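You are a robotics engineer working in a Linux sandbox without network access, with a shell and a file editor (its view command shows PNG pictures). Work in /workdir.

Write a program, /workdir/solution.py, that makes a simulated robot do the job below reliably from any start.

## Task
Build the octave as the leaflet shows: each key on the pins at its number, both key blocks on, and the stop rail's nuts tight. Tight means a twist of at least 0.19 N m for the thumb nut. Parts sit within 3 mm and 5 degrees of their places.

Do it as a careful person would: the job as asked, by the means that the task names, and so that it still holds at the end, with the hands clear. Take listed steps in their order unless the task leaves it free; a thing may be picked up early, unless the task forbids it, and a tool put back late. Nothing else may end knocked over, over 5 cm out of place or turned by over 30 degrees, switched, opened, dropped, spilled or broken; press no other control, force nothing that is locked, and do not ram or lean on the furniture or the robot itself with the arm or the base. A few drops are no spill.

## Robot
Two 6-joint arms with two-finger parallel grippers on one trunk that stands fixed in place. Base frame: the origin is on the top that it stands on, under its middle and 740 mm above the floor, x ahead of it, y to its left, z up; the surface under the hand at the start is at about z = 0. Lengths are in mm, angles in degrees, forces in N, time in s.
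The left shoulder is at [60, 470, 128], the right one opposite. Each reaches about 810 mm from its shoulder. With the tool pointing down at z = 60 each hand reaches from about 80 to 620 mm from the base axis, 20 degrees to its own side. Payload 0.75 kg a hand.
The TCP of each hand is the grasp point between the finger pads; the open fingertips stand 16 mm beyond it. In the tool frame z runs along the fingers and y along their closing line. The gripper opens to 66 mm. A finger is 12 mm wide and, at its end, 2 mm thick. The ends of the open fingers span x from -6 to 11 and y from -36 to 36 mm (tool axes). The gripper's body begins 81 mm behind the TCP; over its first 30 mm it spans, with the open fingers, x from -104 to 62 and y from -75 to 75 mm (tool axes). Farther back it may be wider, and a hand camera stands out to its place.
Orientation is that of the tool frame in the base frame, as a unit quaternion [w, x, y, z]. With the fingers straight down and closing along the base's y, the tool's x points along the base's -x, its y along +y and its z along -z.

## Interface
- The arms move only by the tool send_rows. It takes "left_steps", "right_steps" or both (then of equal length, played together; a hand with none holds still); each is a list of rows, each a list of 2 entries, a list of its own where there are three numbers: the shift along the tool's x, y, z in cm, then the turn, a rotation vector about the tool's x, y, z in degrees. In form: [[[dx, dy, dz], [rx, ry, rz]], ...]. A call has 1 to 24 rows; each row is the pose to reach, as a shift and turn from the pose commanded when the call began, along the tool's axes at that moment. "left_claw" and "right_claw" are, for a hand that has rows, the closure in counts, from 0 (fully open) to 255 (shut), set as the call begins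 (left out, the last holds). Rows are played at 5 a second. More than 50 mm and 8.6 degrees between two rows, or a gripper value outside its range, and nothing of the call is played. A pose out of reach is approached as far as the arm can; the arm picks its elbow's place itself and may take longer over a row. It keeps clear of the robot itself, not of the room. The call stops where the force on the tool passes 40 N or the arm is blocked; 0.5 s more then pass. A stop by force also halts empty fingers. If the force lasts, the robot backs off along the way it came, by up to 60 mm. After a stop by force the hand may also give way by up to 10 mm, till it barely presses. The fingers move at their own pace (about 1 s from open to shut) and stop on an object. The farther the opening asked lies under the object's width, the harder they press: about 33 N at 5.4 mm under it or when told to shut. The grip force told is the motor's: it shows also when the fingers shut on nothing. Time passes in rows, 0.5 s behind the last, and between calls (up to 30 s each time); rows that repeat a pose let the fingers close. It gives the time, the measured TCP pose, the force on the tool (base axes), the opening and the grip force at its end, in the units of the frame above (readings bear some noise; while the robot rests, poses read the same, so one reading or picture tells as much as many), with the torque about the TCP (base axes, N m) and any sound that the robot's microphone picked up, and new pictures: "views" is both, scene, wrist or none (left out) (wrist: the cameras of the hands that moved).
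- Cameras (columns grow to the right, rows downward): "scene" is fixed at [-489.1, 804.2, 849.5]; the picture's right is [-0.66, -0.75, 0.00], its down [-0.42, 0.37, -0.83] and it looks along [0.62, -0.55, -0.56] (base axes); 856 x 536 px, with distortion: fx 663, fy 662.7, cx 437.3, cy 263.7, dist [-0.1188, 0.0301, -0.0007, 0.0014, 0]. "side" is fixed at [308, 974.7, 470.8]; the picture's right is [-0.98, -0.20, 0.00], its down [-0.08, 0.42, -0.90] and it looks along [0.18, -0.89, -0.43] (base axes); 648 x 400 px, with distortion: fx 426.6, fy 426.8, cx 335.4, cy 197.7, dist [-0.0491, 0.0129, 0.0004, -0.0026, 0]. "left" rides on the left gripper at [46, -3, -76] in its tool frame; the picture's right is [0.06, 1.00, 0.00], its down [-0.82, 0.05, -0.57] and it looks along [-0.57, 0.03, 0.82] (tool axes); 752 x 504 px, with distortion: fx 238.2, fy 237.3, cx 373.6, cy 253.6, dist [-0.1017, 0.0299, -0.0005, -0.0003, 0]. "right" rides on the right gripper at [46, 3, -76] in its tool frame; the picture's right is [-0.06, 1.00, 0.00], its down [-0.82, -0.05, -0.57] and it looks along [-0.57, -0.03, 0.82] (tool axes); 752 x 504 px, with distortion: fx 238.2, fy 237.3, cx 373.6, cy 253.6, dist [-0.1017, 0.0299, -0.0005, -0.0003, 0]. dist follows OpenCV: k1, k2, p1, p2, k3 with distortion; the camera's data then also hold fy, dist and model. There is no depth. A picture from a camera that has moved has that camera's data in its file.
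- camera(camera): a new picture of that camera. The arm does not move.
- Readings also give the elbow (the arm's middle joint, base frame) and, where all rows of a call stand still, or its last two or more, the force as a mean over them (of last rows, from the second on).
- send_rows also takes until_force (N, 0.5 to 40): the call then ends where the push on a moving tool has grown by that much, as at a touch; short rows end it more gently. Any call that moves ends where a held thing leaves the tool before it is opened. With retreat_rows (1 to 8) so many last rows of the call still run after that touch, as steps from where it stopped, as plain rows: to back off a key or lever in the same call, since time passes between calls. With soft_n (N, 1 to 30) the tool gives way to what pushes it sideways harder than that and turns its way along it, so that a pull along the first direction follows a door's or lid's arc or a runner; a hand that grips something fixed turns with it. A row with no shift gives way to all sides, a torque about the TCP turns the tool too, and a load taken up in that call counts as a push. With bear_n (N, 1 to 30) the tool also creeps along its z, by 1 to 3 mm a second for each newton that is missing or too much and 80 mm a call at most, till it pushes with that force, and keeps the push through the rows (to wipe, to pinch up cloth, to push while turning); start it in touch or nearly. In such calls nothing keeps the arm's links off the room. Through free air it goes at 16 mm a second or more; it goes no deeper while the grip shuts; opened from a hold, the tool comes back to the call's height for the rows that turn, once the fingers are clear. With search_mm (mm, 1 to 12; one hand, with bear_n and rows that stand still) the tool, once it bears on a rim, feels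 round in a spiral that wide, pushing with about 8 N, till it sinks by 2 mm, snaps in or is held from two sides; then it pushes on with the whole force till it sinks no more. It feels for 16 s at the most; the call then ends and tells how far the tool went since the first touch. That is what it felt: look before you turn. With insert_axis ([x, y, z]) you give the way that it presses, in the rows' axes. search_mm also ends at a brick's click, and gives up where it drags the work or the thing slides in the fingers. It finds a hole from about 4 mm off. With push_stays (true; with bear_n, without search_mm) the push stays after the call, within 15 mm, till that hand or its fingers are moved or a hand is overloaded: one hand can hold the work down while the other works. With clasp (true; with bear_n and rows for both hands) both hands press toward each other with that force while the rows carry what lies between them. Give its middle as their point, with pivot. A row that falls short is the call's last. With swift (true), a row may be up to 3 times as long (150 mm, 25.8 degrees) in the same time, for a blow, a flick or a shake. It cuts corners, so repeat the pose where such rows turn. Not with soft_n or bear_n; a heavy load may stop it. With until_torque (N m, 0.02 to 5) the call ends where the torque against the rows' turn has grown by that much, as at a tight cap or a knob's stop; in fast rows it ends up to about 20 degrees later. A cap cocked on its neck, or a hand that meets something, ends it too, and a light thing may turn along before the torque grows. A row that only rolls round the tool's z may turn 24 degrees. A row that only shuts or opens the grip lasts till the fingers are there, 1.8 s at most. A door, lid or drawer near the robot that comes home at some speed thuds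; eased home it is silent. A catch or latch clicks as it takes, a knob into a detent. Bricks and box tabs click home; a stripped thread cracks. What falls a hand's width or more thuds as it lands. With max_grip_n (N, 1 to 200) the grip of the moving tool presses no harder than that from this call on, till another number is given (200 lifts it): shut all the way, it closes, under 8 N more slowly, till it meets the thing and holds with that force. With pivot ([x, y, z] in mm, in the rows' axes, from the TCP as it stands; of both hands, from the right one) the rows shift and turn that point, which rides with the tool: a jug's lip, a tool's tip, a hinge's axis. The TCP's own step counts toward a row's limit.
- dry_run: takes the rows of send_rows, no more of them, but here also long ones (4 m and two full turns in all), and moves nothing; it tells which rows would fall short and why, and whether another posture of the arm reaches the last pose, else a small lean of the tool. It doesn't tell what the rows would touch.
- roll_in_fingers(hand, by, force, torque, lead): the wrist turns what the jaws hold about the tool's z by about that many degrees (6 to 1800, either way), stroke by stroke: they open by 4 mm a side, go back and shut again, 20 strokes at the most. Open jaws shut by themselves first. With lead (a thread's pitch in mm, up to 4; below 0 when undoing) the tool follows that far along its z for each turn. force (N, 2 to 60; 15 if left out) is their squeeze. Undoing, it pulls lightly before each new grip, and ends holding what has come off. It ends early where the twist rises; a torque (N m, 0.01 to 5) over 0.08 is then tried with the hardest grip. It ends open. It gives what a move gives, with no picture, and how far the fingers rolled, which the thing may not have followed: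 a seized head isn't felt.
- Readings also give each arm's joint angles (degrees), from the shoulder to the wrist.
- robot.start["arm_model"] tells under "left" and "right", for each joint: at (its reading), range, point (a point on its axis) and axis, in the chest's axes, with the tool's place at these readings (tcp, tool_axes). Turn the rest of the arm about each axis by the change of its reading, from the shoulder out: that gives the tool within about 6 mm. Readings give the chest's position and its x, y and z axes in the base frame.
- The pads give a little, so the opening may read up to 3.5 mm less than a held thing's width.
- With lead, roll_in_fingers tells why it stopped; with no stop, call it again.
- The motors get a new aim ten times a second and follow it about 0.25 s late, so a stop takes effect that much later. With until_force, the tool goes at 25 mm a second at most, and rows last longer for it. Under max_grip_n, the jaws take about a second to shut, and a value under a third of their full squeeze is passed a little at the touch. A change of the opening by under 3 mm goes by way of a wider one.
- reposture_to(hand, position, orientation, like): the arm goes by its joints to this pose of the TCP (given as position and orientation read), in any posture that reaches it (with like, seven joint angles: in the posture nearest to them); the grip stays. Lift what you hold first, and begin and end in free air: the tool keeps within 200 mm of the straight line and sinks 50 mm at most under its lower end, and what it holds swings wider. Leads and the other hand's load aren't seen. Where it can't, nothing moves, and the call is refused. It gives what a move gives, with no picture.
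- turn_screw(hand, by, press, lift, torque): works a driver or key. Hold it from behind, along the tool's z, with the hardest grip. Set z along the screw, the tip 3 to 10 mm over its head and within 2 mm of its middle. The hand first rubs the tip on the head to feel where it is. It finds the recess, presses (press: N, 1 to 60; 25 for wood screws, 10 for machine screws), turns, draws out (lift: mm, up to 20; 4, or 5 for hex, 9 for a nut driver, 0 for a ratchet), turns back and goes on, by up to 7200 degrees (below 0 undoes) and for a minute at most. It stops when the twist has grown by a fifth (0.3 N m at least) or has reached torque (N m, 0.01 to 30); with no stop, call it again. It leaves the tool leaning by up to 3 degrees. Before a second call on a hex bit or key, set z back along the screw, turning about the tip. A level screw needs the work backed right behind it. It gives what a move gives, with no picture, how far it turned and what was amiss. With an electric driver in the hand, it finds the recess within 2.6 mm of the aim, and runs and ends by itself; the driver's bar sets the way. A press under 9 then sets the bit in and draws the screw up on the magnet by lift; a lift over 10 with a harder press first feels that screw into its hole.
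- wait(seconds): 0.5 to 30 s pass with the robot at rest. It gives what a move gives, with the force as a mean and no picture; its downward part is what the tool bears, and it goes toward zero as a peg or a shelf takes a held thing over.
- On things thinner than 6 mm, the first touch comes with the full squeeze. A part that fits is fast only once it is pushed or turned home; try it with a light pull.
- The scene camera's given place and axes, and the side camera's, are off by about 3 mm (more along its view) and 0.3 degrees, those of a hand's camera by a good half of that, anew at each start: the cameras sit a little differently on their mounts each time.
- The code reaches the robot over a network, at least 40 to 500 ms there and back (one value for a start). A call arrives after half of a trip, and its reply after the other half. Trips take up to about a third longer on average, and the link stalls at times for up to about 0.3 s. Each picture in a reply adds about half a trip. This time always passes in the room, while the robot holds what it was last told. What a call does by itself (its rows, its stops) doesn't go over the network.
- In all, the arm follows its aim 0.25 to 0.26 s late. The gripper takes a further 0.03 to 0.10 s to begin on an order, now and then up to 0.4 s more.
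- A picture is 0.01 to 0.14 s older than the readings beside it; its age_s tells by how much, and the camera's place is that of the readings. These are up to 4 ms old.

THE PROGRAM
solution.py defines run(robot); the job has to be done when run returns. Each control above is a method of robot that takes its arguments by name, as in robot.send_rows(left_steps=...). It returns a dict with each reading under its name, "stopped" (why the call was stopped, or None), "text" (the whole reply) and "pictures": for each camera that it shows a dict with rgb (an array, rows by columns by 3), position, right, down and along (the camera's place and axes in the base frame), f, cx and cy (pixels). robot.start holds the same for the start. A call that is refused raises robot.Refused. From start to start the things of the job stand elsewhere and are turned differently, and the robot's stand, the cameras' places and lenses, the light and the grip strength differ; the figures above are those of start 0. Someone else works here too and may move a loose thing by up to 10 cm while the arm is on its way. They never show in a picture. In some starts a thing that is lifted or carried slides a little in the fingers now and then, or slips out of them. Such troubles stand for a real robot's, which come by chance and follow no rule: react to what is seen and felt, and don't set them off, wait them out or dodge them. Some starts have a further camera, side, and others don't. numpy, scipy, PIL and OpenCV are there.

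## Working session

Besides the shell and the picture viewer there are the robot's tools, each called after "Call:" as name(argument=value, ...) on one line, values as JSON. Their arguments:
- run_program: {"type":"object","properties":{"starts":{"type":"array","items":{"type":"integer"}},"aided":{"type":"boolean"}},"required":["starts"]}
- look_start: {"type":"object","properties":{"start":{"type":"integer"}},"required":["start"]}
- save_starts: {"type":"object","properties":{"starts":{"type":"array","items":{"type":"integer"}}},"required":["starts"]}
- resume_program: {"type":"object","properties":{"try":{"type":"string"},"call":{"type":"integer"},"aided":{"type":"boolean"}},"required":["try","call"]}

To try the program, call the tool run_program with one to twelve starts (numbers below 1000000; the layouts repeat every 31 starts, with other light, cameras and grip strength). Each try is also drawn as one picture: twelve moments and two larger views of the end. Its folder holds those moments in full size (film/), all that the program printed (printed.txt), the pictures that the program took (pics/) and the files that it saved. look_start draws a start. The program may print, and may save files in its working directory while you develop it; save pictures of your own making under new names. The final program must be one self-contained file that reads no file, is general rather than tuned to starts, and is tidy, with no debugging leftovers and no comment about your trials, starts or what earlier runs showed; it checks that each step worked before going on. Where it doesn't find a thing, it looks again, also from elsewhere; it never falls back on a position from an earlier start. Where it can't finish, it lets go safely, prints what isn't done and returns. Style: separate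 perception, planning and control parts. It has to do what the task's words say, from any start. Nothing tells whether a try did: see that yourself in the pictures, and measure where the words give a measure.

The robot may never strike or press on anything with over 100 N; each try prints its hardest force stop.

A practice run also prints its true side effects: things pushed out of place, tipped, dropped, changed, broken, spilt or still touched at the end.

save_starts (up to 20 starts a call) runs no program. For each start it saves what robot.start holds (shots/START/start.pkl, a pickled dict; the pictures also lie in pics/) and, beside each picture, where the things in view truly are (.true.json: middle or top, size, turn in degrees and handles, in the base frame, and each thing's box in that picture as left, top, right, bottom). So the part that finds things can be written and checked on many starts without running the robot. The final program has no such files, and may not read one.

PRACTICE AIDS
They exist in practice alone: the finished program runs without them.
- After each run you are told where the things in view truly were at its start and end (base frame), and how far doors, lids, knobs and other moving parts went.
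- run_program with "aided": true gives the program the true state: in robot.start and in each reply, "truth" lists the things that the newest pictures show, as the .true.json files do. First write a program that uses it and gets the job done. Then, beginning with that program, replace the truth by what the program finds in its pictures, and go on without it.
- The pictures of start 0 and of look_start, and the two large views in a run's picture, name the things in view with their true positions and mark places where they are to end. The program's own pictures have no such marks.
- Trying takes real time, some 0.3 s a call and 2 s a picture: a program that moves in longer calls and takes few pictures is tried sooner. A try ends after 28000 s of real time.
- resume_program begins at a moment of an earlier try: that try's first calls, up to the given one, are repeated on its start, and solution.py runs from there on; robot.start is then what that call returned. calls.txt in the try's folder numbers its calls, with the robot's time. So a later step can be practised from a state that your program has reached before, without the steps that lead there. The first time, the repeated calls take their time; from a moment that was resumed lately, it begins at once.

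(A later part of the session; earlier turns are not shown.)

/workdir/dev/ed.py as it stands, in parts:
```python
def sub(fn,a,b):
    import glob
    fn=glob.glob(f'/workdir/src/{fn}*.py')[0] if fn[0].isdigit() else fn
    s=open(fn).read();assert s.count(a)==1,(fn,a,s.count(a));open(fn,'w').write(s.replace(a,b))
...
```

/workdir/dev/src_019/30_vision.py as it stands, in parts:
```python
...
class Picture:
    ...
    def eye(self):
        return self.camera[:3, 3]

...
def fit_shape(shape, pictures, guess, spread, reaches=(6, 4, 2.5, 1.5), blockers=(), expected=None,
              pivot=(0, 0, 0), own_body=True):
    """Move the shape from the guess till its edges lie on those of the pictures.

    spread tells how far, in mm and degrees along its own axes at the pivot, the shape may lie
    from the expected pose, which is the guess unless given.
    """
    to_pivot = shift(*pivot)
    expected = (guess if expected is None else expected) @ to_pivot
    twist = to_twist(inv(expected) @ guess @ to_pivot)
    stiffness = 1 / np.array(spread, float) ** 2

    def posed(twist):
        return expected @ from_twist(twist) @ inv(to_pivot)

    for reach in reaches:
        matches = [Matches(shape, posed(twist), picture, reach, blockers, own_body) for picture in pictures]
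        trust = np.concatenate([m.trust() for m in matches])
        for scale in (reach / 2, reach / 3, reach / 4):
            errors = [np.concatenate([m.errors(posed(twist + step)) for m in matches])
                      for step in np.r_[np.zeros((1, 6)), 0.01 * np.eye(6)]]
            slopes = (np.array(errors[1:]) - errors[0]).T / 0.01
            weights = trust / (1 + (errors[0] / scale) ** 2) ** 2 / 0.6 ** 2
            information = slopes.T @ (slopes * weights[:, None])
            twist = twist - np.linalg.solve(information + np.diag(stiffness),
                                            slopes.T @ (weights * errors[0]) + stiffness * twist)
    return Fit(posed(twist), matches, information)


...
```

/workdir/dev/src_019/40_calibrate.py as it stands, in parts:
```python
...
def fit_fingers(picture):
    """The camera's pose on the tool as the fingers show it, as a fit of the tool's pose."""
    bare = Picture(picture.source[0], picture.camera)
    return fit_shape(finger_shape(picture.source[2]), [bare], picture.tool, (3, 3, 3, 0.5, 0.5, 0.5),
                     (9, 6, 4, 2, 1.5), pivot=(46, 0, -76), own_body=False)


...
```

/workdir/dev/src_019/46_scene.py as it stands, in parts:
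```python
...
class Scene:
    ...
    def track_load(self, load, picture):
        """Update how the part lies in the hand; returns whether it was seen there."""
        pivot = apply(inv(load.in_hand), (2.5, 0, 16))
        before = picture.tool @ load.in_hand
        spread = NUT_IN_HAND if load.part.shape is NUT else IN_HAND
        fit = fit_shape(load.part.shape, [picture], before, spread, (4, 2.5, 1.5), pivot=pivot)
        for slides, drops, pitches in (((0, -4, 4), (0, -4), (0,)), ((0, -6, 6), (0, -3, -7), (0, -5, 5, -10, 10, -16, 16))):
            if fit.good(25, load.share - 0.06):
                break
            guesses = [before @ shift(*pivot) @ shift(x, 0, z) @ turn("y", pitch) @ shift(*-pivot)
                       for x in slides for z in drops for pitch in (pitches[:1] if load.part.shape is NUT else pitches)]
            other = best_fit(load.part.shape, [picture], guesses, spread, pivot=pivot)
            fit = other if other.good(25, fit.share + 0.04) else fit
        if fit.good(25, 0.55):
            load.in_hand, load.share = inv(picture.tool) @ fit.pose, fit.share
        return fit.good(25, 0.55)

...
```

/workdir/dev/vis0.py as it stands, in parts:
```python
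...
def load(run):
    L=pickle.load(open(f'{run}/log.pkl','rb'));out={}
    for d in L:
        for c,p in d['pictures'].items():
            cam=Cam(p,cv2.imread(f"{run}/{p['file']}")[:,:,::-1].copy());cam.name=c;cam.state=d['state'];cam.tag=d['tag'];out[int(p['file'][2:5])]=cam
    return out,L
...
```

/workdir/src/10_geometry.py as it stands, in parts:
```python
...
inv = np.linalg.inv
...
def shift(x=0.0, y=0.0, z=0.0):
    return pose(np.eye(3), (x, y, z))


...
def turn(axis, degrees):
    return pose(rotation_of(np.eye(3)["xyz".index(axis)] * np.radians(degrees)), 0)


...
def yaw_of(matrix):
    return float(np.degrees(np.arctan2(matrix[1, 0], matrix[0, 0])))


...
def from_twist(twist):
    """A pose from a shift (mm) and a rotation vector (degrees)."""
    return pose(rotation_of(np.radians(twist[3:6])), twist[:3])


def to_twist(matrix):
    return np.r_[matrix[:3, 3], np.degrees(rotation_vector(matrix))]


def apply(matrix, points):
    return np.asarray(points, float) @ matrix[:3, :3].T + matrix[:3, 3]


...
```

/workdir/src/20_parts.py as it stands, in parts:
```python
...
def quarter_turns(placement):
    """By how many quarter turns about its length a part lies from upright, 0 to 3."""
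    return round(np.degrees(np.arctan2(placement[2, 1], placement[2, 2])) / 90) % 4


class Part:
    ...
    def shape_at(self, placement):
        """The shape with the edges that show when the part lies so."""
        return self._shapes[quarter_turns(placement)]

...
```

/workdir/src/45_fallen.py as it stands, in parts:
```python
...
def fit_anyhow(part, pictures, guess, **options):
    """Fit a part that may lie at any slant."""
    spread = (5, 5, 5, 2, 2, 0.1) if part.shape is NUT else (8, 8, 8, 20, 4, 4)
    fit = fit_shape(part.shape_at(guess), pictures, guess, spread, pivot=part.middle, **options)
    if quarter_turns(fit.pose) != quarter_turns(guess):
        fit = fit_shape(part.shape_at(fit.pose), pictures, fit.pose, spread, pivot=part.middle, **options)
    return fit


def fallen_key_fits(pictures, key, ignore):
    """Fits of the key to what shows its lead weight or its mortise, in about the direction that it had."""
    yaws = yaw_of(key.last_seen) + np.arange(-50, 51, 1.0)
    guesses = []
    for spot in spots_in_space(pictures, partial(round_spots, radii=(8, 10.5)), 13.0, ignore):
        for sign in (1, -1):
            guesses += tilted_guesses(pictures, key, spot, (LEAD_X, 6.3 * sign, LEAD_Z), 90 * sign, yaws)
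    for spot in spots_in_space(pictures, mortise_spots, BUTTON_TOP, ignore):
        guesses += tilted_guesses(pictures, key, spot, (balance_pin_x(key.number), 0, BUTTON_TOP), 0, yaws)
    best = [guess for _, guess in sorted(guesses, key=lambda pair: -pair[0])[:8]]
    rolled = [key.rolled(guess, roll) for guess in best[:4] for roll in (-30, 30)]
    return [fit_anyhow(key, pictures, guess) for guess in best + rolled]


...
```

```bash
cd /workdir && cat src/60_job.py; cat dev/hooks.py dev/skip.py
```

```text
# ----------------------------------------------------------------------------
# Control: the job
# ----------------------------------------------------------------------------

ATTEMPTS = 6
STROKE, RUN_DOWN_STROKES = 240.0, 18
SNUG, TIGHT = 0.1, (0.3, 0.3, 0.25, 0.22, 0.2)
LIGHT_GRIP = 18.0


class Builder:
    """Builds the octave part by part, checking each step in the hands' pictures."""

    def __init__(self, robot):
        self.link = Link(robot)
        walls = Walls()
        self.arms = [Arm(self.link, side, walls) for side in ("left", "right")]
        self.scene = Scene([arm.kinematics.shoulder for arm in self.arms], walls)
        self.active = None
        self.load = None

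    def run(self):
        self.calibrate()
        for arm in self.arms[::-1]:
            self.search(arm, viewpoints(arm), [part for part in self.scene.parts if part.side == arm.side])
        for part in self.scene.parts:
            self.build(part)
        self.park()

    # -- getting about

    def use(self, arm):
        """Make room for this arm."""
        if self.active not in (None, arm):
            self.park()
        self.active = arm

    def park(self):
        arm, self.active = self.active, None
        if arm:
            self.travel(arm, hand_pose(330, arm.outward * 400, 210))

    def travel(self, arm, goal, **options):
        arm.move(*plan_way(self.scene, arm, goal, self.load), speed=160.0 if self.load else 220.0, **options)

    def looks_from(self, arm, views):
        """A picture from each of the views that the hand gets to."""
        for view in views:
            self.use(arm)
            try:
                self.travel(arm, arm.within_reach(view), opening=FULL_OPENING)
            except Trouble as trouble:
                print(f"A view is left out: {trouble}")
                continue
            yield arm.look()

    # -- looking

    def calibrate(self):
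        scene = self.scene
        data = self.link.robot.start["pictures"]["scene"]
        places = grid_around(370, 0, np.arange(-15, 16, 3.0), 150, 6)
        scene.frame = best_places(FRAME, [Picture(data, camera_pose(data))], places, 2, 1)[0]
        sightings = []
        for arm in self.arms:
            for picture in self.looks_from(arm, (scene.frame @ view for view in calibration_views(arm))):
                fit = fit_shape(FRAME, [picture], scene.frame, FREE, (12, 8, 5, 3, 2, 1.5))
                if not fit.good(60, 0.75):
                    yaws = yaw_of(scene.frame) + np.arange(-15, 16, 3.0)
                    fit = search_frame(FRAME, picture, scene.frame[:2, 3], 90, yaws, FREE)
                if fit.good(60, 0.7):
                    sightings.append(Sighting(arm, picture, fit))
                    scene.frame, _ = calibrate(self.arms, sightings, scene.frame)

    def search(self, arm, views, parts):
        """Look from one view after the other till the parts are found."""
        hints, examined = [], []
        for picture in self.looks_from(arm, takewhile(lambda _: any(part.pose is None for part in parts), views)):
            hints += self.scene.discover(picture)
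            for shape, place in hints:
                if all(norm(place[:2, 3] - other[:2, 3]) > 20 for other in examined) and self.examine(arm, shape, place):
                    examined.append(place)

    def examine(self, arm, shape, place):
        """Look closer at what may be a part; returns whether the hand got a view of it."""
        pictures = []
        for picture in islice(self.looks_from(arm, close_views(self.scene, arm, shape, place)), 4):
            pictures.append(picture)
            if self.scene.examine(shape, place, pictures):
                break
        return bool(pictures)

    def locate(self, part):
        """Look round, nearest first, till the part is found."""
        on_left = part.side == "left" if part.last_seen is None else part.last_seen[1, 3] > self.scene.frame[1, 3]
        for arm in self.arms if on_left else self.arms[::-1]:
            self.search(arm, viewpoints(arm, part.last_seen), [part])
        if part.pose is None:
            raise Trouble(f"{part.name} was not found")

    def observe_load(self):
        """One picture of the held part and the frame; returns the part's pose in the frame."""
        load, scene = self.load, self.scene
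        picture = load.arm.look()
        if load.arm.opening() < load.part.width - 5 or not scene.track_load(load, picture):
            raise Trouble(f"{load.part.name} is not in the hand")
        held = picture.tool @ load.in_hand
        if not scene.find_frame(picture, load.part.shape.body(held)):
            raise Trouble("the frame is not in sight")
        return inv(scene.frame) @ held

    # -- the steps

    def build(self, part):
        for _ in range(ATTEMPTS):
            try:
                if part.seat is None:
                    self.bring(part)
                if part.seat is not None:
                    if part.shape is NUT:
                        self.tighten(part)
                    return self.check_seat(part)
            except Trouble as trouble:
                print(f"{part.name}: {trouble}")
                self.recover(part)
        raise Trouble(f"{part.name} could not be put on")

    def bring(self, part):
        """Put the part on its seat or, if no hand can do that in one go, where it is better to be had."""
        self.locate(part)
        plan = plan_move(self.scene, self.arms, part)
        if plan is None:
            raise Trouble("it is out of reach")
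        try:
            self.carry_out(plan, part)
        except OutOfReach:
            target = plan.spot if plan.seat is None else self.scene.frame @ plan.seat
            part.dead_ends += [plan.source @ plan.grip, target @ plan.grip]
            raise

    def carry_out(self, plan, part):
        part.pose = plan.source
        self.use(plan.arm)
        self.grasp(plan.arm, part, plan.grip)
        if plan.slide:
            return self.put_down(plan.spot)
        self.take_up()
        if plan.seat is None:
            self.set_down(plan.spot)
        else:
            self.seat(plan.seat)

    def recover(self, part):
        """After a failed step, lay down what the hand still holds and lift it clear."""
        arm, load = self.active, self.load
        if load and arm.opening() > part.width - 5:
            self.lift(arm, 50)
            if self.scene.track_load(load, arm.look()):
                return self.set_down(levelled(part.last_seen, max(0.0, part.last_seen[2, 3])))
        if load:
            part.last_seen = levelled(arm.tool() @ load.in_hand)
        if part.pose is not None and not self.scene.on_frame(part.pose[:3, 3]):
            part.pose = None
        self.load = None
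        arm.grip(max(arm.opening(), part.width + RELEASE_CLEARANCE))
        self.lift(arm, 50)

    def lift(self, arm, height):
        tool = arm.tool()
        arm.move(arm.within_reach(shift(z=height / 2) @ tool), arm.within_reach(shift(z=height) @ tool), speed=100)

    def grasp(self, arm, part, grip):
        opening = part.width + PICK_CLEARANCE
        self.travel(arm, shift(z=PICK_HOVER) @ part.pose @ grip, opening=opening)
        for _ in range(3):
            before = part.pose
            if not self.scene.track(part, arm.look()):
                raise Trouble("it is not where it was seen")
            if norm(apply(part.pose, grip[:3, 3]) - apply(before, grip[:3, 3])) < 4:
                break
            arm.move(shift(z=PICK_HOVER) @ part.pose @ grip)
        arm.move(part.pose @ grip, speed=60)
        if abs(arm.grip(0) - part.width) > 4.5:
            raise Trouble("the fingers did not close on it")
        self.load = Load(arm, part, inv(arm.tool()) @ part.pose)
        self.load.in_hand[1, 3] = inv(grip)[1, 3]
        part.pose = None

    def take_up(self):
        arm = self.load.arm
        arm.move(shift(z=PICK_HOVER) @ arm.tool(), speed=80)
        if not self.scene.track_load(self.load, arm.look()):
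            raise Trouble("it is not in the hand")

    def set_down(self, spot):
        load = self.load
        self.travel(load.arm, load.tool_for(shift(z=20) @ spot))
        self.scene.track_load(load, load.arm.look())
        self.put_down(spot)

    def put_down(self, spot):
        """Bring the held part straight to a spot on the table, and leave it there."""
        arm, part = self.load.arm, self.load.part
        arm.move(self.load.tool_for(shift(z=0.5) @ spot), speed=40, contact=True)
        self.let_go(part.width + PICK_CLEARANCE)
        part.seen_at(spot)
        arm.move(shift(z=PICK_HOVER) @ arm.tool(), speed=80)

    def let_go(self, opening):
        self.load.arm.grip(opening)
        self.load = None

    def align(self, seat, height):
        """Bring the held part right over its seat, at this height."""
        load = self.load
        target = over_seat(load.part, seat, height)
        for attempt in range(10):
            load.arm.move(load.tool_for(self.scene.frame @ target), speed=50)
            error = to_twist(inv(target) @ self.observe_load())
            if (np.abs(error[[0, 1, 5]]) < load.part.play * (1 + 0.1 * attempt)).all() and norm(error[3:5]) < 0.8:
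                return
        raise Trouble("it could not be aligned with its pins")

    def lower(self, seat, height, way=()):
        """Lower the held part to this height over its seat, by the given way or else straight;
        returns whether it got there."""
        load = self.load
        target = over_seat(load.part, seat, height)
        goals = [load.tool_for(self.scene.frame @ step) for step in (*way, target)]
        load.arm.move(*goals, speed=30, contact=True)
        error = to_twist(inv(target) @ self.observe_load())
        return error[2] < 3.0 and norm(error[3:5]) < 1.5

    def seat(self, seat):
        load, scene = self.load, self.scene
        arm, part = load.arm, load.part
        clear = max(part.entry + 12, STUD_TOP + 6 - seat[2, 3])
        self.travel(arm, arm.within_reach(load.tool_for(scene.frame @ shift(z=clear) @ seat)))
        self.observe_load()
        if part.shape is BLOCK:
            self.align(seat, 44)
        for attempt in range(5):
            self.align(seat, part.entry + 3.5)
            first, *further = stages(scene, part, seat, inv(load.in_hand))
            seek = attempt > 0 or part.shape in (RAIL, NUT)
            way = seeking_way(part, seat, part.entry + 1, part.entry - 5) if seek else ()
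            if self.lower(seat, first, way) and all(self.lower(seat, height) for height in further):
                if part.shape is NUT:
                    arm.roll(np.clip(STROKE / 2 - arm.wrist(), 0, STROKE), 11, until_torque=SNUG)
                self.let_go(part.width + RELEASE_CLEARANCE)
                return scene.set_seat(part, seat)
        raise Trouble("it does not go onto its pins")

    def tighten(self, nut):
        """Run the nut down with a light grip till it is snug, and turn it tight with the hardest one."""
        for _ in range(RUN_DOWN_STROKES):
            if self.stroke(nut, STROKE, 11, SNUG, LIGHT_GRIP):
                if any(self.stroke(nut, 110 * torque + 3, 3, torque, FULL_GRIP) for torque in TIGHT):
                    return self.active.grip(nut.width + 10)
        raise Trouble("it does not get tight")

    def stroke(self, nut, degrees, step, torque, force):
        """Take the nut anew and turn it on; returns whether the twist reached that torque."""
        arm, scene = self.active, self.scene
        arm.grip(nut.width + 10)
        arm.roll(-STROKE / 2 - arm.wrist())
        placement = scene.find_seated(nut, [arm.look()])
        if placement is None:
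            scene.set_seat(nut, None)
            raise Trouble("it is not on its stud")
        fingertips = max(placement[2, 3], NUT_SEAT) + 4.5
        arm.move(hand_pose(*placement[:2, 3], fingertips + 16, yaw_of(arm.tool()) + 180), speed=30)
        if abs(arm.grip(0, force) - nut.width) > 4.5:
            raise Trouble("the fingers did not close on it")
        return arm.roll(degrees, step, until_torque=torque)

    def check_seat(self, part):
        """Look at the part from where the hand let go and, unless that shows it in place, from the front too."""
        arm, scene = self.active, self.scene
        self.lift(arm, 50)
        pictures, placement = [], None
        for picture in chain([arm.look()], self.looks_from(arm, inspection_views(scene, arm, part))):
            pictures.append(picture)
            placement = scene.find_seated(part, pictures)
            if scene.in_place(part, placement) and (part.shape is not RAIL or len(pictures) > 1):
                return
        scene.set_seat(part, None)
        if placement is not None:
            part.seen_at(placement)
        raise Trouble("it does not sit right")


def run(robot):
    try:
        Builder(robot).run()
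    except Trouble as trouble:
        print(f"Not finished: {trouble}")


# ---- development hooks ----
import pickle as _pk, time as _time, traceback as _tb
np.set_printoptions(suppress=True,precision=2,linewidth=200)
_LOG=[];_N=[0];_T0=_time.time();_B=[None];_TR=open('trace.txt','w')
def _dump():_pk.dump(_LOG,open('log.pkl','wb'))
def note(kind,**kw):_LOG.append(dict(kind=kind,**kw))
def trace(*a):
    b=_B[0];print(f"[c{b.link.count} p{_N[0]-1} t{b.link.readings['t']:.0f}]",*a,file=_TR,flush=True)
def _state():
    b=_B[0];s=b.scene
    return dict(frame=s.frame,parts=[(p.pose,p.last_seen,p.seat) for p in s.parts],walls=(s.walls.right,s.walls.back),load=b.load and (b.load.arm.side,s.parts.index(b.load.part),b.load.in_hand),
      arms=[(a.offsets,a.mount,a.given_mount,a.aim,a.friction.values.copy(),a.friction.doubt.copy()) for a in b.arms],active=b.active and b.active.side,call=b.link.count)
_pf=Arm.picture_from
def _picture_from(self,data,joints,opening):
    p=_pf(self,data,joints,opening)
    if '_id' not in data:
        data['_id']=_N[0];_N[0]+=1;fn=f"im{data['_id']:03d}_{self.side}.png";cv2.imwrite(fn,np.ascontiguousarray(data['rgb'][:,:,::-1]))
        note('pic',file=fn,id=data['_id'],side=self.side,data={k:v for k,v in data.items() if k not in('rgb','truth')},joints=joints,opening=opening,camera=p.camera,tool=p.tool,t=self.link.readings['t'],call=self.link.count,state=_state(),truth=self.link.truth)
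    p.id=data['_id'];return p
Arm.picture_from=_picture_from
_call=Link.call;Link.count=0;Link.truth=None
def _c(self,name,**a):
    r=_call(self,name,**a);self.count+=1;note('call',name=name,args=a,n=self.count,reply={k:v for k,v in r.items() if k not in('pictures','truth')})
    extra=[k for k in r if k not in('t','text','truth') and not k.startswith(('left_','right_','chest','stopped','pictures')) and 'allow a turn' not in k]
    if (r['stopped'] and 'torque grew' not in r['stopped']) or extra:trace('REPLY',name,r['stopped'],{k:r[k] for k in extra})
    return r
Link.call=_c
def _p(self,c):
    self.count+=1;r=self.robot.camera(camera=c);self.truth=r.get('truth');return r['pictures'][c]
Link.picture=_p
_learn=Friction.learn
def _l(self,g,d,s):
    note('lag',who=id(self),g=g,d=d,s=s,lead=self.lead(g,d));_learn(self,g,d,s)
Friction.learn=_l
_init=Builder.__init__
def _i(self,robot):_B[0]=self;note('start',start={k:robot.start[k] for k in('arm_model','chest position')});_init(self,robot)
Builder.__init__=_i
def _wrap(cls,name,before=None,after=None):
    f=getattr(cls,name) if cls else globals()[name]
    def g(*a,**k):
        if before:before(*a,**k)
        r=f(*a,**k)
        if after:after(r,*a,**k)
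        return r
    setattr(cls,name,g) if cls else globals().__setitem__(name,g)
_LAST={}
_wrap(None,'best_fit',after=lambda r,*a,**k:_LAST.__setitem__('best',r))
_wrap(None,'fit_shape',after=lambda r,*a,**k:_LAST.__setitem__('fit',r))
_fs=lambda f:f"{f.seen}/{f.share:.2f}"
_xy=lambda T:None if T is None else to_twist(T)[[0,1,2]].round(1).tolist()+[round(yaw_of(T),1)]
def _gd(g):
    tip=apply(g,(2.5,0,16));return f"x{tip[0]:.0f} z{tip[2]:.1f} cam{yaw_of(g):.0f} zdir{g[:3,2]}"
def _ck(b,part):
    trace('=====',part.name,_xy(part.pose));note('checkpoint',part=part.name,state=_state());_dump()
_wrap(Builder,'build',before=_ck)
_wrap(None,'plan_move',after=lambda r,*a:trace('plan',r and (r.arm.side,round(float(r.cost),1),_gd(r.grip),_xy(r.spot))))
_wrap(Scene,'track',after=lambda r,s,part,p:trace('track',r,_fs(_LAST['best']),_xy(_LAST['best'].pose)))
_wrap(Scene,'track_load',before=lambda s,l,p:_LAST.__setitem__('ih',l.in_hand),after=lambda r,s,l,p:trace('  load',r,_fs(_LAST['best']),'slid',to_twist(inv(_LAST['ih'])@l.in_hand),l.arm.opening()))
_wrap(Scene,'find_frame',before=lambda s,*a:_LAST.__setitem__('fr',s.frame),after=lambda r,s,*a:_LAST.__setitem__('ff',f"frame {r} {_fs(_LAST['fit'])} moved {to_twist(inv(_LAST['fr'])@s.frame)[[0,1,5]]}"))
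def _ol(r,b):
    e=min((to_twist(inv(s)@r) for s in b.load.part.seats),key=lambda e:abs(e[5]));trace('  rel',e,_LAST['ff'],'F',b.load.arm.reading('ft_force'))
_wrap(Builder,'observe_load',after=_ol)
_wrap(Builder,'lower',after=lambda r,b,s,h,w=():trace('lowered',h,r,'wobbled' if w else ''))
_wrap(Scene,'discover',before=lambda s,p:_LAST.__setitem__('miss',s.missing()),after=lambda r,s,p:trace('found',[(q.name,_xy(q.pose)) for q in _LAST['miss'] if q.pose is not None],round(s.walls.right),round(s.walls.back)))
_wrap(None,'calibrate',after=lambda r,arms,*a:trace('calib',_xy(r[0]),r[1][-6:],[x.offsets for x in arms]))
_wrap(Scene,'find_seated',after=lambda r,s,part,pics:trace('SEAT',part.name,len(pics),_fs(_LAST['best']),to_twist(inv(s.frame@part.seat)@_LAST['best'].pose),_LAST['ff']))
_wrap(Builder,'stroke',after=lambda r,b,n,d,st,tq,f:trace('stroke',tq,r,round(b.active.wrist()),b.active.opening(),b.active.reading('gripper_force'),b.active.reading('wrist_torque')[2]))
_wrap(None,'either_way',after=lambda r,sh,pics,*a:_LAST.__setitem__('ew',[(f.seen,round(float(f.share),2),round(float(end_share(f)),2),round(yaw_of(f.pose))) for f in r]))
_wrap(Scene,'examine',after=lambda r,s,sh,pl,pics:trace('examine','block' if sh is BLOCK else 'key',_xy(pl),r,_LAST.get('ew') if sh is BLOCK else ''))
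_print=print
def print(*a,**k):
    if 'file' not in k:trace('PRINT',*a)
    _print(*a,**k)
_run=run
def run(robot):
    try:_run(robot)
    except Exception:trace(_tb.format_exc());raise
    finally:trace('end, real',round(_time.time()-_T0));_dump()


# ---- experiment: carry on after failures; starts from 62 on skip the keys ----
import os as _os,re as _re
_m=_re.search(r'start(\d+)',_os.getcwd());_START=int(_m.group(1)) if _m else -1
ATTEMPTS=4
def _run2(self):
    trace('cwd',_os.getcwd())
    self.calibrate()
    for arm in self.arms[::-1]:
        self.search(arm, viewpoints(arm), [part for part in self.scene.parts if part.side == arm.side])
    fails=0
    for part in self.scene.parts[12 if _START>=900 else 0:]:
        try:self.build(part)
        except Trouble as t:
            print('GAVE UP',t);fails+=1
            if self.load or fails>2:return
    self.park()
Builder.run=_run2
```

```bash
cd /workdir && cat dev/ed.py dev/core.py dev/f1.py dev/f3.py dev/f4.py dev/resume.py dev/x1.py dev/x3.py dev/p6.py dev/sl.py
```

```text
def sub(fn,a,b):
    import glob
    fn=glob.glob(f'/workdir/src/{fn}*.py')[0] if fn[0].isdigit() else fn
    s=open(fn).read();assert s.count(a)==1,(fn,a,s.count(a));open(fn,'w').write(s.replace(a,b))
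def between(fn,a,b,new):
    import glob
    fn=glob.glob(f'/workdir/src/{fn}*.py')[0] if fn[0].isdigit() else fn
    s=open(fn).read();assert s.count(a)==1,(fn,a,s.count(a));i=s.index(a);j=s.index(b,i+1) if b else len(s);open(fn,'w').write(s[:i]+new+s[j:])
import glob,pickle,os
for _f in sorted(glob.glob('/workdir/src/*.py')):exec(compile(open(_f).read(),_f,'exec'))
np.set_printoptions(suppress=True,precision=2,linewidth=200)
class FakeRobot:
    def __init__(s,n):s.start=pickle.load(open(f'/workdir/shots/{n}/start.pkl','rb'))
def loadrun(run):
    run=glob.glob(f'/workdir/runs/{run}*')[0] if not os.path.isdir(run) else run
    L=pickle.load(open(run+'/log.pkl','rb'))
    class P(dict):
        def __missing__(s,i):
            d=[e for e in L if e['kind']=='pic' and e['id']==i][0];data=dict(d['data'],rgb=cv2.imread(f"{run}/{d['file']}")[:,:,::-1].copy())
            p=Picture(data,d['camera'],finger_shape(round(d["opening"])).body(d['tool']));p.tool=d['tool'];p.source=(data,d['joints'],d['opening']);p.meta=d;p.id=i;s[i]=p;return p
    return L,P()
def overlay(pic,fits=(),s=2,box=None,gamma=1):
    im=cv2.resize((255*(pic.rgb/255)**gamma).astype(np.uint8),None,fx=s,fy=s,interpolation=cv2.INTER_CUBIC)
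    for f in fits:
        if isinstance(f,tuple):ms,T=[Matches(f[0],f[1],pic,1.5,*f[2:])],f[1]
        else:ms,T=[m for m in f.matches if m.picture.rgb is pic.rgb or np.array_equal(m.picture.rgb,pic.rgb)],f.pose
        for m in ms:
            for a,h in zip(pic.pixels(apply(T,m.points)),m.hits(T)):cv2.circle(im,(int(((a[0]+.5)*s-.5)*16),int(((a[1]+.5)*s-.5)*16)),16,(255,0,255) if h else (0,255,255),-1,cv2.LINE_AA,4)
    if box:im=im[int(box[1]*s):int(box[3]*s),int(box[0]*s):int(box[2]*s)]
    im=np.ascontiguousarray(im);cv2.putText(im,str(getattr(pic,'id','')),(3,im.shape[0]-5),0,.5,(255,255,0),1);return im
def plane(pic,T,O,A,B,a0,a1,b0,b1,sc,grid=10,gamma=1):
    a=np.arange(a0,a1,1/sc);b=np.arange(b1,b0,-1/sc);AA,BB=np.meshgrid(a,b)
    im=(255*(np.clip(pic.sample(pic.pixels(apply(T,np.array(O,float)+AA[...,None]*np.array(A,float)+BB[...,None]*np.array(B,float)))),0,255)/255)**gamma).astype(np.uint8)
    if grid:
      for x in range(int(np.ceil(a0)),int(a1)):
        if x%grid==0:j=int(round((x-a0)*sc));im[::4,j]=(0,255,255);cv2.putText(im,str(x),(j+2,12),0,.4,(255,0,255),1)
      for y in range(int(b0)+1,int(b1)+1):
        if y%grid==0:j=int(round((b1-y)*sc));im[j,::4]=(0,255,255);cv2.putText(im,str(y),(2,j-2),0,.4,(255,0,255),1)
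    return im
def sheet(rows,fn='/workdir/v/a.png'):
    R=[]
    for r in rows:
        h=max(i.shape[0] for i in r);R.append(np.hstack([np.pad(i,((0,h-i.shape[0]+3),(0,3),(0,0))) for i in r]))
    w=max(i.shape[1] for i in R);cv2.imwrite(fn,np.vstack([np.pad(i,((0,0),(0,w-i.shape[1]),(0,0))) for i in R])[:,:,::-1])
def restore(st,start=0):
    R=FakeRobot(start);l=Link(R);W=Walls();arms=[Arm(l,x,W) for x in('left','right')];S=Scene([a.kinematics.shoulder for a in arms],W)
    S.frame=st['frame'];W.right,W.back=st['walls']
    for p,(a,b,c) in zip(S.parts,st['parts']):
        if c is not None:S.set_seat(p,c)
        p.pose,p.last_seen=a,b
    for a,v in zip(arms,st['arms']):a.offsets,a.mount,a.given_mount=v[:3]
    return S,arms
def plot(x,ys,title='',W=250,H=220,lim=None):
    im=np.full((H,W,3),255,np.uint8);x=np.array(x,float);ys=np.array(ys,float).reshape(-1,len(x));lo,hi=lim or (ys.min()-1e-3,ys.max()+1e-3)
    X=30+(x-x.min())/(np.ptp(x)+1e-6)*(W-36);f=lambda y:H-16-(y-lo)/(hi-lo)*(H-34)
    for v in np.linspace(lo,hi,6):cv2.line(im,(28,int(f(v))),(W,int(f(v))),(215,215,215));cv2.putText(im,f'{v:.2f}'[:5],(0,int(f(v))+3),0,.32,(0,0,0))
    for y,c in zip(ys,((0,0,255),(255,0,0),(0,150,0))):
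        pts=np.c_[X,f(y)].astype(np.int32);cv2.polylines(im,[pts],False,c)
        for p in pts:cv2.circle(im,tuple(map(int,p)),2,c,-1)
    cv2.putText(im,title,(40,11),0,.4,(0,0,0));cv2.putText(im,f'{x.min():.1f}',(25,H-3),0,.35,(0,0,0));cv2.putText(im,f'{x.max():.1f}',(W-42,H-3),0,.35,(0,0,0));return im
exec(open('/workdir/dev/core.py').read())
import time,sys
def rollof(T):return np.degrees(np.arctan2(T[2,1],T[2,2]))
def cases():
  for run in sorted(glob.glob('/workdir/runs/018_*')):
    L,P=loadrun(run);st=int(run.split('start')[1]);drops=[e for e in L if e['kind']=='drop']
    for e in drops:
        pics=[P[e['pic']]]
        for k in(1,2):
            try:
                p=P[e['pic']+k]
                if p.meta['opening']>60 and norm(p.eye[:2]-e['where'][:2,3])<150 and p.tool[2,3]>180:pics.append(p)
            except IndexError:pass
        yield st,e,pics
def tile(pics,fit,n,c,w=460,h=140,s=1):
    p=max(pics,key=lambda p:sum(len(m.index) for m in fit.matches if m.picture.rgb is p.rgb)) if fit else pics[-1]
    cx,cy=p.pixels(c);y=int(np.clip(cy-h/2,0,504-h));x=int(np.clip(cx-w/2,0,752-w));im=overlay(p,[fit] if fit else [],s,(x,y,x+w,y+h));cv2.putText(im,str(n),(3,15),0,.6,(255,255,255),2);return im
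exec(open('/workdir/dev/f1.py').read())
def corner(f,part):
    hs=[]
    for m in f.matches:
        g=fit_shape(part.shape_at(f.pose),[m.picture],f.pose,(1,1,1,.3,.3,.3),(2.5,1.5),pivot=part.middle);m=g.matches[0]
        sel=(m.points[:,0]<-58)&((m.points[:,2]>33)|(m.points[:,2]<12));hs+=list(m.hits(g.pose)[sel])
    return np.sum(hs)/(len(hs)+3)
ims=[];n=0;which=sys.argv[1]
for st,e,pics in cases():
    if e['part'] not in dict(b=(12,13),r=(14,),n=(15,16))[which]:continue
    n+=1
    S,arms=restore(pics[-1].meta['state']);part=S.parts[e['part']];t=time.time();part.last_seen=e['where']
    known=S.things()
    ign=lambda s:norm(np.array(s[:2])-e['where'][:2,3])>200 or any(o.depth(np.array(s))>-1.5 for o in known)
    pics=[p.behind(known+S.robot) for p in pics]
    fits=dict(b=fallen_block_fits,r=toppled_rail_fits,n=fallen_nut_fits)[which](pics,part,ign)
    sc=(lambda f:f.share) if which=='n' else long_share
    fits=sorted([f for f in fits if f.seen>60],key=lambda f:-sc(f));fit=fits[0] if fits else None
    c=apply(fit.pose,part.middle) if fit else e['where'][:3,3]
    tr=min(pics[-1].meta['truth'],key=lambda t:norm(np.array(t['centre'])-c))
    byq={}
    for f in fits:
        if quarter_turns(f.pose) not in byq:byq[quarter_turns(f.pose)]=(round(float(sc(f)),2),round(float(corner(f,part)),2) if which=='b' else '')
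    print(n,st,len(pics),fit and (fit.seen,c.round(0).tolist(),round(rollof(fit.pose))),byq,tr['centre'] if which!='n' else '',tr['tilt'],round(time.time()-t,1),[None if v is None else round(float(v),2) for v in (felt_contrast(pics,fit.pose,q) for q in range(4))] if which=='r' and fit else '',flush=True)
    ims.append(tile(pics,fit,n,c,*dict(b=(230,170,1.5),r=(340,200,1),n=(60,60,3))[which]))
k=dict(b=4,r=4,n=7)[which]
sheet([ims[i:i+k] for i in range(0,len(ims),k)],f'/workdir/v/f{which}.png')
exec(open('/workdir/dev/f1.py').read())
L,P=loadrun('019_start116');parts=parts_in_order();nut=parts[15];row=[];row2=[]
for i in(185,230,239):
    p=P[i];f=fit_anyhow(nut,[p],shift(663,-426,0)@FLIPPED,reaches=(8,4,2.5,1.5));print(f.seen,f.share,to_twist(f.pose@inv(FLIPPED)))
    T=f.pose@inv(FLIPPED);row+=[plane(p,T,(0,0,z),(1,0,0),(0,1,0),-16,16,-16,16,7,5,.7) for z in(14,9.3)]
    c=p.pixels(T[:3,3]);row2.append(overlay(p,[f],4,(c[0]-45,c[1]-45,c[0]+45,c[1]+45)))
p=P[232];ld=p.meta['state']['load'];f=fit_shape(NUT,[p],p.tool@ld[2],NUT_IN_HAND,(4,2.5,1.5),pivot=apply(inv(ld[2]),(2.5,0,16)));print(f.seen,f.share,to_twist(inv(p.tool@ld[2])@f.pose),f.matches[0].contrast.round(0));c=p.pixels(f.pose[:3,3]);row2.append(overlay(p,[f],3,(c[0]-55,c[1]-55,c[0]+55,c[1]+65),.6))
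sheet([row,row2])


# ---- resume from a picture of an earlier try: FROM=(run, picture id), body(builder) ----
def _resumed(robot):
    import types
    L=_pk.load(open(f'/workdir/runs/{FROM[0]}/log.pkl','rb'))
    i=[k for k,e in enumerate(L) if e['kind']=='pic' and e['id']==FROM[1]][0];st=L[i]['state']
    last=[e for e in L[:i] if e['kind']=='call'][-1]['reply']
    s0=_pk.load(open('/workdir/shots/0/start.pkl','rb'))
    first=[e for e in L if e['kind']=='start']
    if first:s0.update(first[0]['start'])
    robot.start=s0
    b=Builder(robot);b.link.readings=last;b.link.count=st['call'];_N[0]=FROM[1]+1;S=b.scene
    S.frame=st['frame'];S.walls.right,S.walls.back=st['walls']
    for p,(x,y,z) in zip(S.parts,st['parts']):
        if z is not None:S.set_seat(p,z)
        p.pose,p.last_seen=x,y
    for a,v in zip(b.arms,st['arms']):
        a.offsets,a.mount,a.given_mount,a.aim,a.friction.values,a.friction.doubt=v
        if a.side==st['active']:b.active=a
    if st['load']:b.load=Load(b.arms[st['load'][0]=='right'],S.parts[st['load'][1]],st['load'][2])
    body(b)
_run=_resumed
FROM=('010_start63',75)
def body(b):
    arm=b.arms[1];S=b.scene;part=S.parts[15];D=[]
    def centre():
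        pic=arm.look();S.find_frame(pic);stud=S.frame@part.seats[0]
        fit=best_fit(NUT,[pic],[stud@shift(z=h) for h in(0,3,6)],(1,1,4,.1,.1,.1));trace('nut',to_twist(inv(stud)@fit.pose)[:3],S.frame[:3,3],round(yaw_of(S.frame),2))
        arm.move(hand_pose(*fit.pose[:2,3],stud[2,3]+19,yaw_of(arm.tool())+180),speed=30)
    def until(T,step,n=24):
        arm.resume();w=arm.wrist();z=arm.reading('position')[2]
        r=b.link.call('send_rows',right_steps=[[[0,0,0],[0,0,step*(i+1)]] for i in range(n)],until_torque=T)
        arm.aim=None if r['stopped'] else arm.aim@turn('z',step*n)
        trace('UNTIL',T,step,round(w,1),round(arm.wrist(),1),r['right_wrist_torque'][2],arm.opening(),r['right_gripper_force'],'dz',round(arm.reading('position')[2]-z,1),r['right_ft_force']);return r['stopped']
    centre();arm.grip(0,max_grip_n=200);arm.roll(-88-arm.wrist())
    for T in(.05,.1,.15,.2,.25,.3):
        until(T,1.6);arm.roll(-88-arm.wrist())
    arm.grip(36);centre();arm.grip(0,max_grip_n=20)
    arm.roll(-120-arm.wrist());until(.06,6,16)
    for k in range(6):
        arm.grip(36);arm.roll(-11);centre();arm.grip(0)
        until(.19,(1,3)[k%2],(15,5)[k%2])
    arm.grip(36);centre();arm.grip(0,max_grip_n=200)
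    for k in range(14):
        t=arm.roll(-2);trace('back',round(t,2),round(arm.wrist(),1))
    arm.grip(36)


# ---- experiment: how dropped parts land ----
import os as _os,re as _re
_START=int(_re.search(r'start(\d+)',_os.getcwd())[1])
def _run3(self):
    rng=np.random.default_rng(_START);S=self.scene
    self.calibrate()
    for arm in self.arms[::-1]:
        self.search(arm, viewpoints(arm)[:8], [part for part in S.parts if part.side == arm.side])
    chosen=[S.parts[i] for i in(14,12,*sorted(rng.choice(6,2,replace=False)),*sorted(6+rng.choice(6,2,replace=False)),13,15,16)]
    for part in chosen:
        if part.pose is None:continue
        try:
            plan=plan_move(S,self.arms,part)
            if plan is None or plan.slide:continue
            arm=plan.arm;part.pose=plan.source;self.use(arm);self.grasp(arm,part,plan.grip);self.take_up()
            target=shift(z=20)@plan.spot if plan.seat is None else S.frame@shift(z=max(part.entry+12,STUD_TOP+6-plan.seat[2,3]))@plan.seat
            route=arm.route(plan_way(S,arm,arm.within_reach(self.load.tool_for(target)),self.load),160.)
            cut=min(len(route)-2,int(rng.integers(5,12)) if part.number else 6)
            T=[arm.kinematics.forward(j) for j in route]
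            arm.move(*T[2:cut:3],T[cut],settle=False)
            where=arm.tool()@self.load.in_hand
            arm.move(*T[cut+1:cut+4],opening=66,contact=True);self.load=None
            note('drop',part=S.parts.index(part),where=where,pic=_N[0]);trace('DROP',part.name,_xy(where))
            arm.look()
            for p in self.looks_from(arm,[hand_pose(*where[:2,3],200,yaw_of(where)+y)@shift(20) for y in(90,-90)]):
                near=sorted(self.link.truth or [],key=lambda t:norm(np.array(t['centre'][:2])-where[:2,3]))[:3]
                trace('   ',[(t['name'][-9:],t['centre'],t.get('tilt'),t['yaw']) for t in near])
        except Trouble as t:
            print(t)
            if self.active:
                try:self.recover(part)
                except Trouble:pass
        _dump()
Builder.run=_run3
from p1 import *
import sys
Arm.read_joints=lambda s:s.q-s.offsets
Arm.opening=lambda s:s.op
def go(arm,*goals):
    r=arm.route(goals,220.)
    if r is None:raise Trouble(f'no route {goals[-1][:3,3].round()}')
    arm.q=r[-1];return r
def travel(S,arm,goal,load=None,notes=None):
    way=plan_way(S,arm,goal,load);r=go(arm,*way)
    carried=hand_solids(np.eye(4),arm.op)+(load.part.shape.body(load.in_hand) if load else [])
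    g=min(gap(placed(carried,arm.kinematics.forward(j)),S.surroundings()+S.robot,25.) for j in r)
    if g<-8 and g<min(gap(placed(carried,arm.kinematics.forward(j)),S.surroundings()+S.robot,25.) for j in r[[0,-1]])-8:
        O=S.surroundings()+S.robot;G=np.array([[[gap([c],[o],25.) for o in O] for c in placed(carried,arm.kinematics.forward(j))] for j in r]);i,c,o=np.unravel_index(G.argmin(),G.shape);T=arm.kinematics.forward(r[i])
        notes.append(f'squeeze {g:.0f} way{len(way)} row{i}/{len(r)} body{c} obst{o} at {T[:3,3].round()} yaw {yaw_of(arm.kinematics.forward(r[0])):.0f}>{yaw_of(T):.0f}>{yaw_of(goal):.0f}')
def job(S,arms,parts):
    notes=[]
    for a in arms:a.q=a.kinematics.solve(hand_pose(330,a.outward*400,210));a.op=66
    active=None
    for p in parts:
        if p.pose is None:continue
        for k in range(3):
            pl=plan_move(S,arms,p)
            if pl is None:notes.append(p.name+' NONE');break
            a=pl.arm;n=[]
            try:
                if active not in(None,a):travel(S,active,hand_pose(330,active.outward*400,210),notes=n)
                active=a;a.op=p.width+14;p.pose=pl.source
                travel(S,a,shift(z=30)@pl.source@pl.grip,notes=n);go(a,pl.source@pl.grip);load=Load(a,p,inv(pl.grip));a.op=p.width;p.pose=None
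                if pl.slide:go(a,pl.spot@pl.grip)
                else:
                    go(a,shift(z=30)@a.tool())
                    if pl.seat is None:travel(S,a,shift(z=20)@pl.spot@pl.grip,load,n);go(a,pl.spot@pl.grip)
                    else:
                        clear=max(p.entry+12,STUD_TOP+6-pl.seat[2,3]);travel(S,a,a.within_reach(S.frame@shift(z=clear)@pl.seat@pl.grip),load,n)
                        go(a,S.frame@shift(z=p.entry+3.5)@pl.seat@pl.grip,S.frame@pl.seat@pl.grip)
                t=a.tool();go(a,a.within_reach(shift(z=25)@t),a.within_reach(shift(z=50)@t))
            except Trouble as t:n.append(f'TROUBLE {t}');a.q=a.kinematics.solve(hand_pose(330,a.outward*400,210))
            if pl.cost>8:n.append(f'cost {pl.cost:.0f}')
            notes+=[p.name+': '+x for x in n]
            if pl.seat is None:p.seen_at(pl.spot)
            else:S.set_seat(p,pl.seat);break
    return notes
if __name__=='__main__':
  for s in map(int,sys.argv[1:]):
    S,arms=scene_from_truth(s%31);t0=time.time();rng=np.random.default_rng(s)
    if s>=31:
        for a in arms:a.offsets=rng.normal(0,1,6)*(1,.7,.7,3,1.5,3)
    n=job(S,arms,S.parts)
    if n:print(s,f'{time.time()-t0:.0f}s',' | '.join(n),flush=True)
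exec(open('/workdir/dev/core.py').read())
import sys
for run in sorted(sum([glob.glob(f'/workdir/runs/{a}*') for a in sys.argv[1:]],[])):
  if not os.path.exists(run+'/log.pkl'):continue
  L,P=loadrun(run);tg=0;pic=None;part=None
  for e in L:
    if e['kind']=='checkpoint':part=e['part']
    if e['kind']=='pic':pic=e['id']
    if e['kind']=='call':
        r=e['reply'];s='left' if 'left_steps' in e['args'] else 'right'
        if e['args'].get(s+'_claw')==255:tg=r['t'];p0=r[s+'_position']
        if r['stopped'] and 'left the tool' in r['stopped']:print(run[-11:],part,'pic',pic,'call',e['n'],'dt',round(r['t']-tg,1),'from',np.round(p0),'at',np.round(r[s+'_position']),r[s+'_grip_width'],[ (k,r[k]) for k in r if 'sound' in k or 'heard' in k])
```

```bash
cd /workdir && cat > /tmp/e1.py <<'EOF'
exec(open('dev/ed.py').read())
# pivot as a pose
sub('30','''              pivot=(0, 0, 0), own_body=True):
    """Move the shape from the guess till its edges lie on those of the pictures.

    spread tells how far, in mm and degrees along its own axes at the pivot, the shape may lie
    from the expected pose, which is the guess unless given.
    """
    to_pivot = shift(*pivot)
    expected = (guess if expected is None else expected) @ to_pivot
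    twist = to_twist(inv(expected) @ guess @ to_pivot)
''','''              pivot=np.eye(4), own_body=True):
    """Move the shape from the guess till its edges lie on those of the pictures.

    spread tells how far, in mm and degrees along the axes of the pivot (a pose on the shape),
    the shape may lie from the expected pose, which is the guess unless given.
    """
    expected = (guess if expected is None else expected) @ pivot
    twist = to_twist(inv(expected) @ guess @ pivot)
''')
sub('30','return expected @ from_twist(twist) @ inv(to_pivot)','return expected @ from_twist(twist) @ inv(pivot)')
sub('40','pivot=(46, 0, -76)','pivot=shift(46, 0, -76)')
sub('45','''    fit = fit_shape(part.shape_at(guess), pictures, guess, spread, pivot=part.middle, **options)
    if quarter_turns(fit.pose) != quarter_turns(guess):
        fit = fit_shape(part.shape_at(fit.pose), pictures, fit.pose, spread, pivot=part.middle, **options)
''','''    fit = fit_shape(part.shape_at(guess), pictures, guess, spread, pivot=shift(*part.middle), **options)
    if quarter_turns(fit.pose) != quarter_turns(guess):
        fit = fit_shape(part.shape_at(fit.pose), pictures, fit.pose, spread, pivot=shift(*part.middle), **options)
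''')
sub('46','pivot = apply(inv(load.in_hand), (2.5, 0, 16))','pivot = shift(*apply(inv(load.in_hand), (2.5, 0, 16)))')
sub('46','guesses = [before @ shift(*pivot) @ shift(x, 0, z) @ turn("y", pitch) @ shift(*-pivot)','guesses = [before @ pivot @ shift(x, 0, z) @ turn("y", pitch) @ inv(pivot)')
sub('45','''    """Fits of the key to what shows its lead weight or its mortise, in about the direction that it had."""
    yaws = yaw_of(key.last_seen) + np.arange(-50, 51, 1.0)
''','''    """Fits of the key to what shows its lead weight or its mortise."""
    yaws = np.arange(0, 360, 1.5)
''')
EOF
python3 /tmp/e1.py; cat dev/f2.py; cat dev/p1.py | head -50; python3 dev/sl.py 019
```

```text
exec(open('/workdir/dev/f1.py').read().split("if __name__")[0])
rows=[];n=0
for st,e,pics in cases():
    if e['part']>11:continue
    n+=1
    if n not in(18,3,22,6):continue
    S,arms=restore(pics[-1].meta['state']);part=S.parts[e['part']];known=S.things()
    ign=lambda s:norm(s[:2]-e['where'][:2,3])>260 or any(o.depth(s)>-1.5 for o in known)
    fit,num=find_fallen_key(pics,[part.number],yaw_of(e['where'])+np.arange(-45,46,1.),ign)
    sg=np.sign(fit.pose[2,1]);h=(stick_pitch(num)-1)/2
    rows.append([plane(p,fit.pose,(0,sg*h,0),(1,0,0),(0,0,1),90,165,-8,42,6) for p in pics])
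sheet(rows)
from core import *
import json,time
def scene_from_truth(s):
    R=FakeRobot(s);l=Link(R);W=Walls();arms=[Arm(l,x,W) for x in('left','right')];S=Scene([a.kinematics.shoulder for a in arms],W)
    T={}
    for f in glob.glob(f'/workdir/shots/{s}/pics/*.true.json'):
        for t in json.load(open(f))['things']:T[(t['name'],*t['centre'])]=t
    T=list(T.values());f=[t for t in T if 'frame' in t['name']][0];S.frame=flat(*f['centre'][:2],f['yaw']+90)
    rng=np.random.default_rng(s);pool={(k,sd):list(rng.permutation([n for n in kind if (n<=6)==sd])) for k,kind in(('natural',NATURALS),('sharp',SHARPS)) for sd in(True,False)}
    for t in T:
        c=t['centre'];left=c[1]>S.frame[1,3]
        if 'loose' in t['name']:
            k=t['name'].split()[1];n=pool[k,bool(left)].pop();S.parts[n-1].seen_at(flat(*c[:2],t['yaw']+90)@shift(11 if k=='natural' else -14.7))
        elif 'block' in t['name']:S.parts[12 if left else 13].seen_at(flat(*c[:2],t['yaw']+90))
        elif 'rail' in t['name']:S.parts[14].seen_at(flat(*c[:2],t['yaw']))
    near=S.frame[1,3]>-15;W.right=-590 if near else -645;W.back=745 if s==12 else 795
    S.parts[15].seen_at(flat(430,-500+40*near,0));S.parts[16].seen_at(flat(640,-480+40*near,0))
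    return S,arms
if __name__=='__main__':
  import sys
  for s in map(int,sys.argv[1:]):
    S,arms=scene_from_truth(s);out=[];t0=time.time()
    for p in S.parts:
        if p.pose is None:out.append('?');continue
        for k in range(2):
            t1=time.time();pl=plan_move(S,arms,p)
            if pl is None:out.append(p.name+' NONE');break
            g=pl.grip;tip=apply(g,(2.5,0,16));d=f"{p.name[-8:]}:{pl.arm.side[0]} c{pl.cost:.1f} x{tip[0]:.0f} y{yaw_of(g):.0f} l{np.degrees(np.arcsin(g[0,2])):.0f}"+(f" t{np.degrees(np.arcsin(g[1,2])):.0f}" if p.shape is RAIL else '')
            d+=f" h{release_height(S,p,pl.seat,g):.0f}" if pl.seat is not None else f" ->{pl.spot[:3,3].round()}"
            if time.time()-t1>2:d+=f' ({time.time()-t1:.0f}s)'
            if pl.cost>6 or pl.seat is None or len(sys.argv)<4:out.append(d)
            if pl.seat is None:p.seen_at(pl.spot)
            else:S.set_seat(p,pl.seat);break
    print(s,f'{time.time()-t0:.0f}s',' | '.join(out),flush=True)
19_start110 right key block pic 137 call 346 dt 2.2 from [ 267. -542.   49.] at [ 266. -542.   79.] 0.0 []
19_start111 key 3 pic 34 call 89 dt 2.5 from [387. 266.  40.] at [387. 266.  69.] 0.0 []
19_start111 key 3 pic 34 call 90 dt 3.3 from [387. 266.  40.] at [ 335. -403.  212.] 66.0 []
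19_start112 key 1 pic 27 call 70 dt 5.2 from [356. 306.  38.] at [358. 305.  69.] 0.0 []
19_start112 key 10 pic 134 call 338 dt 6.4 from [ 387. -341.   39.] at [ 387. -110.  125.] 0.0 []
19_start113 key 6 pic 62 call 153 dt 4.6 from [434. 178.  34.] at [430.  96. 127.] 0.0 []
19_start113 key 11 pic 138 call 344 dt 5.9 from [ 439. -340.   38.] at [ 440. -319.  132.] 0.0 []
19_start116 right thumb nut pic 173 call 431 dt 6.7 from [ 667. -465.   23.] at [ 568. -421.  125.] 0.0 [('heard', 'thud')]
19_start118 key 1 pic 22 call 62 dt 5.1 from [408. 308.  41.] at [387. 144. 133.] 0.0 []
19_start118 right key block pic 231 call 567 dt 7.4 from [ 289. -528.   53.] at [ 295. -347.  153.] 0.0 []
19_start119 key 12 pic 134 call 327 dt 5.4 from [ 415. -260.   40.] at [ 415. -259.   70.] 0.0 []
```

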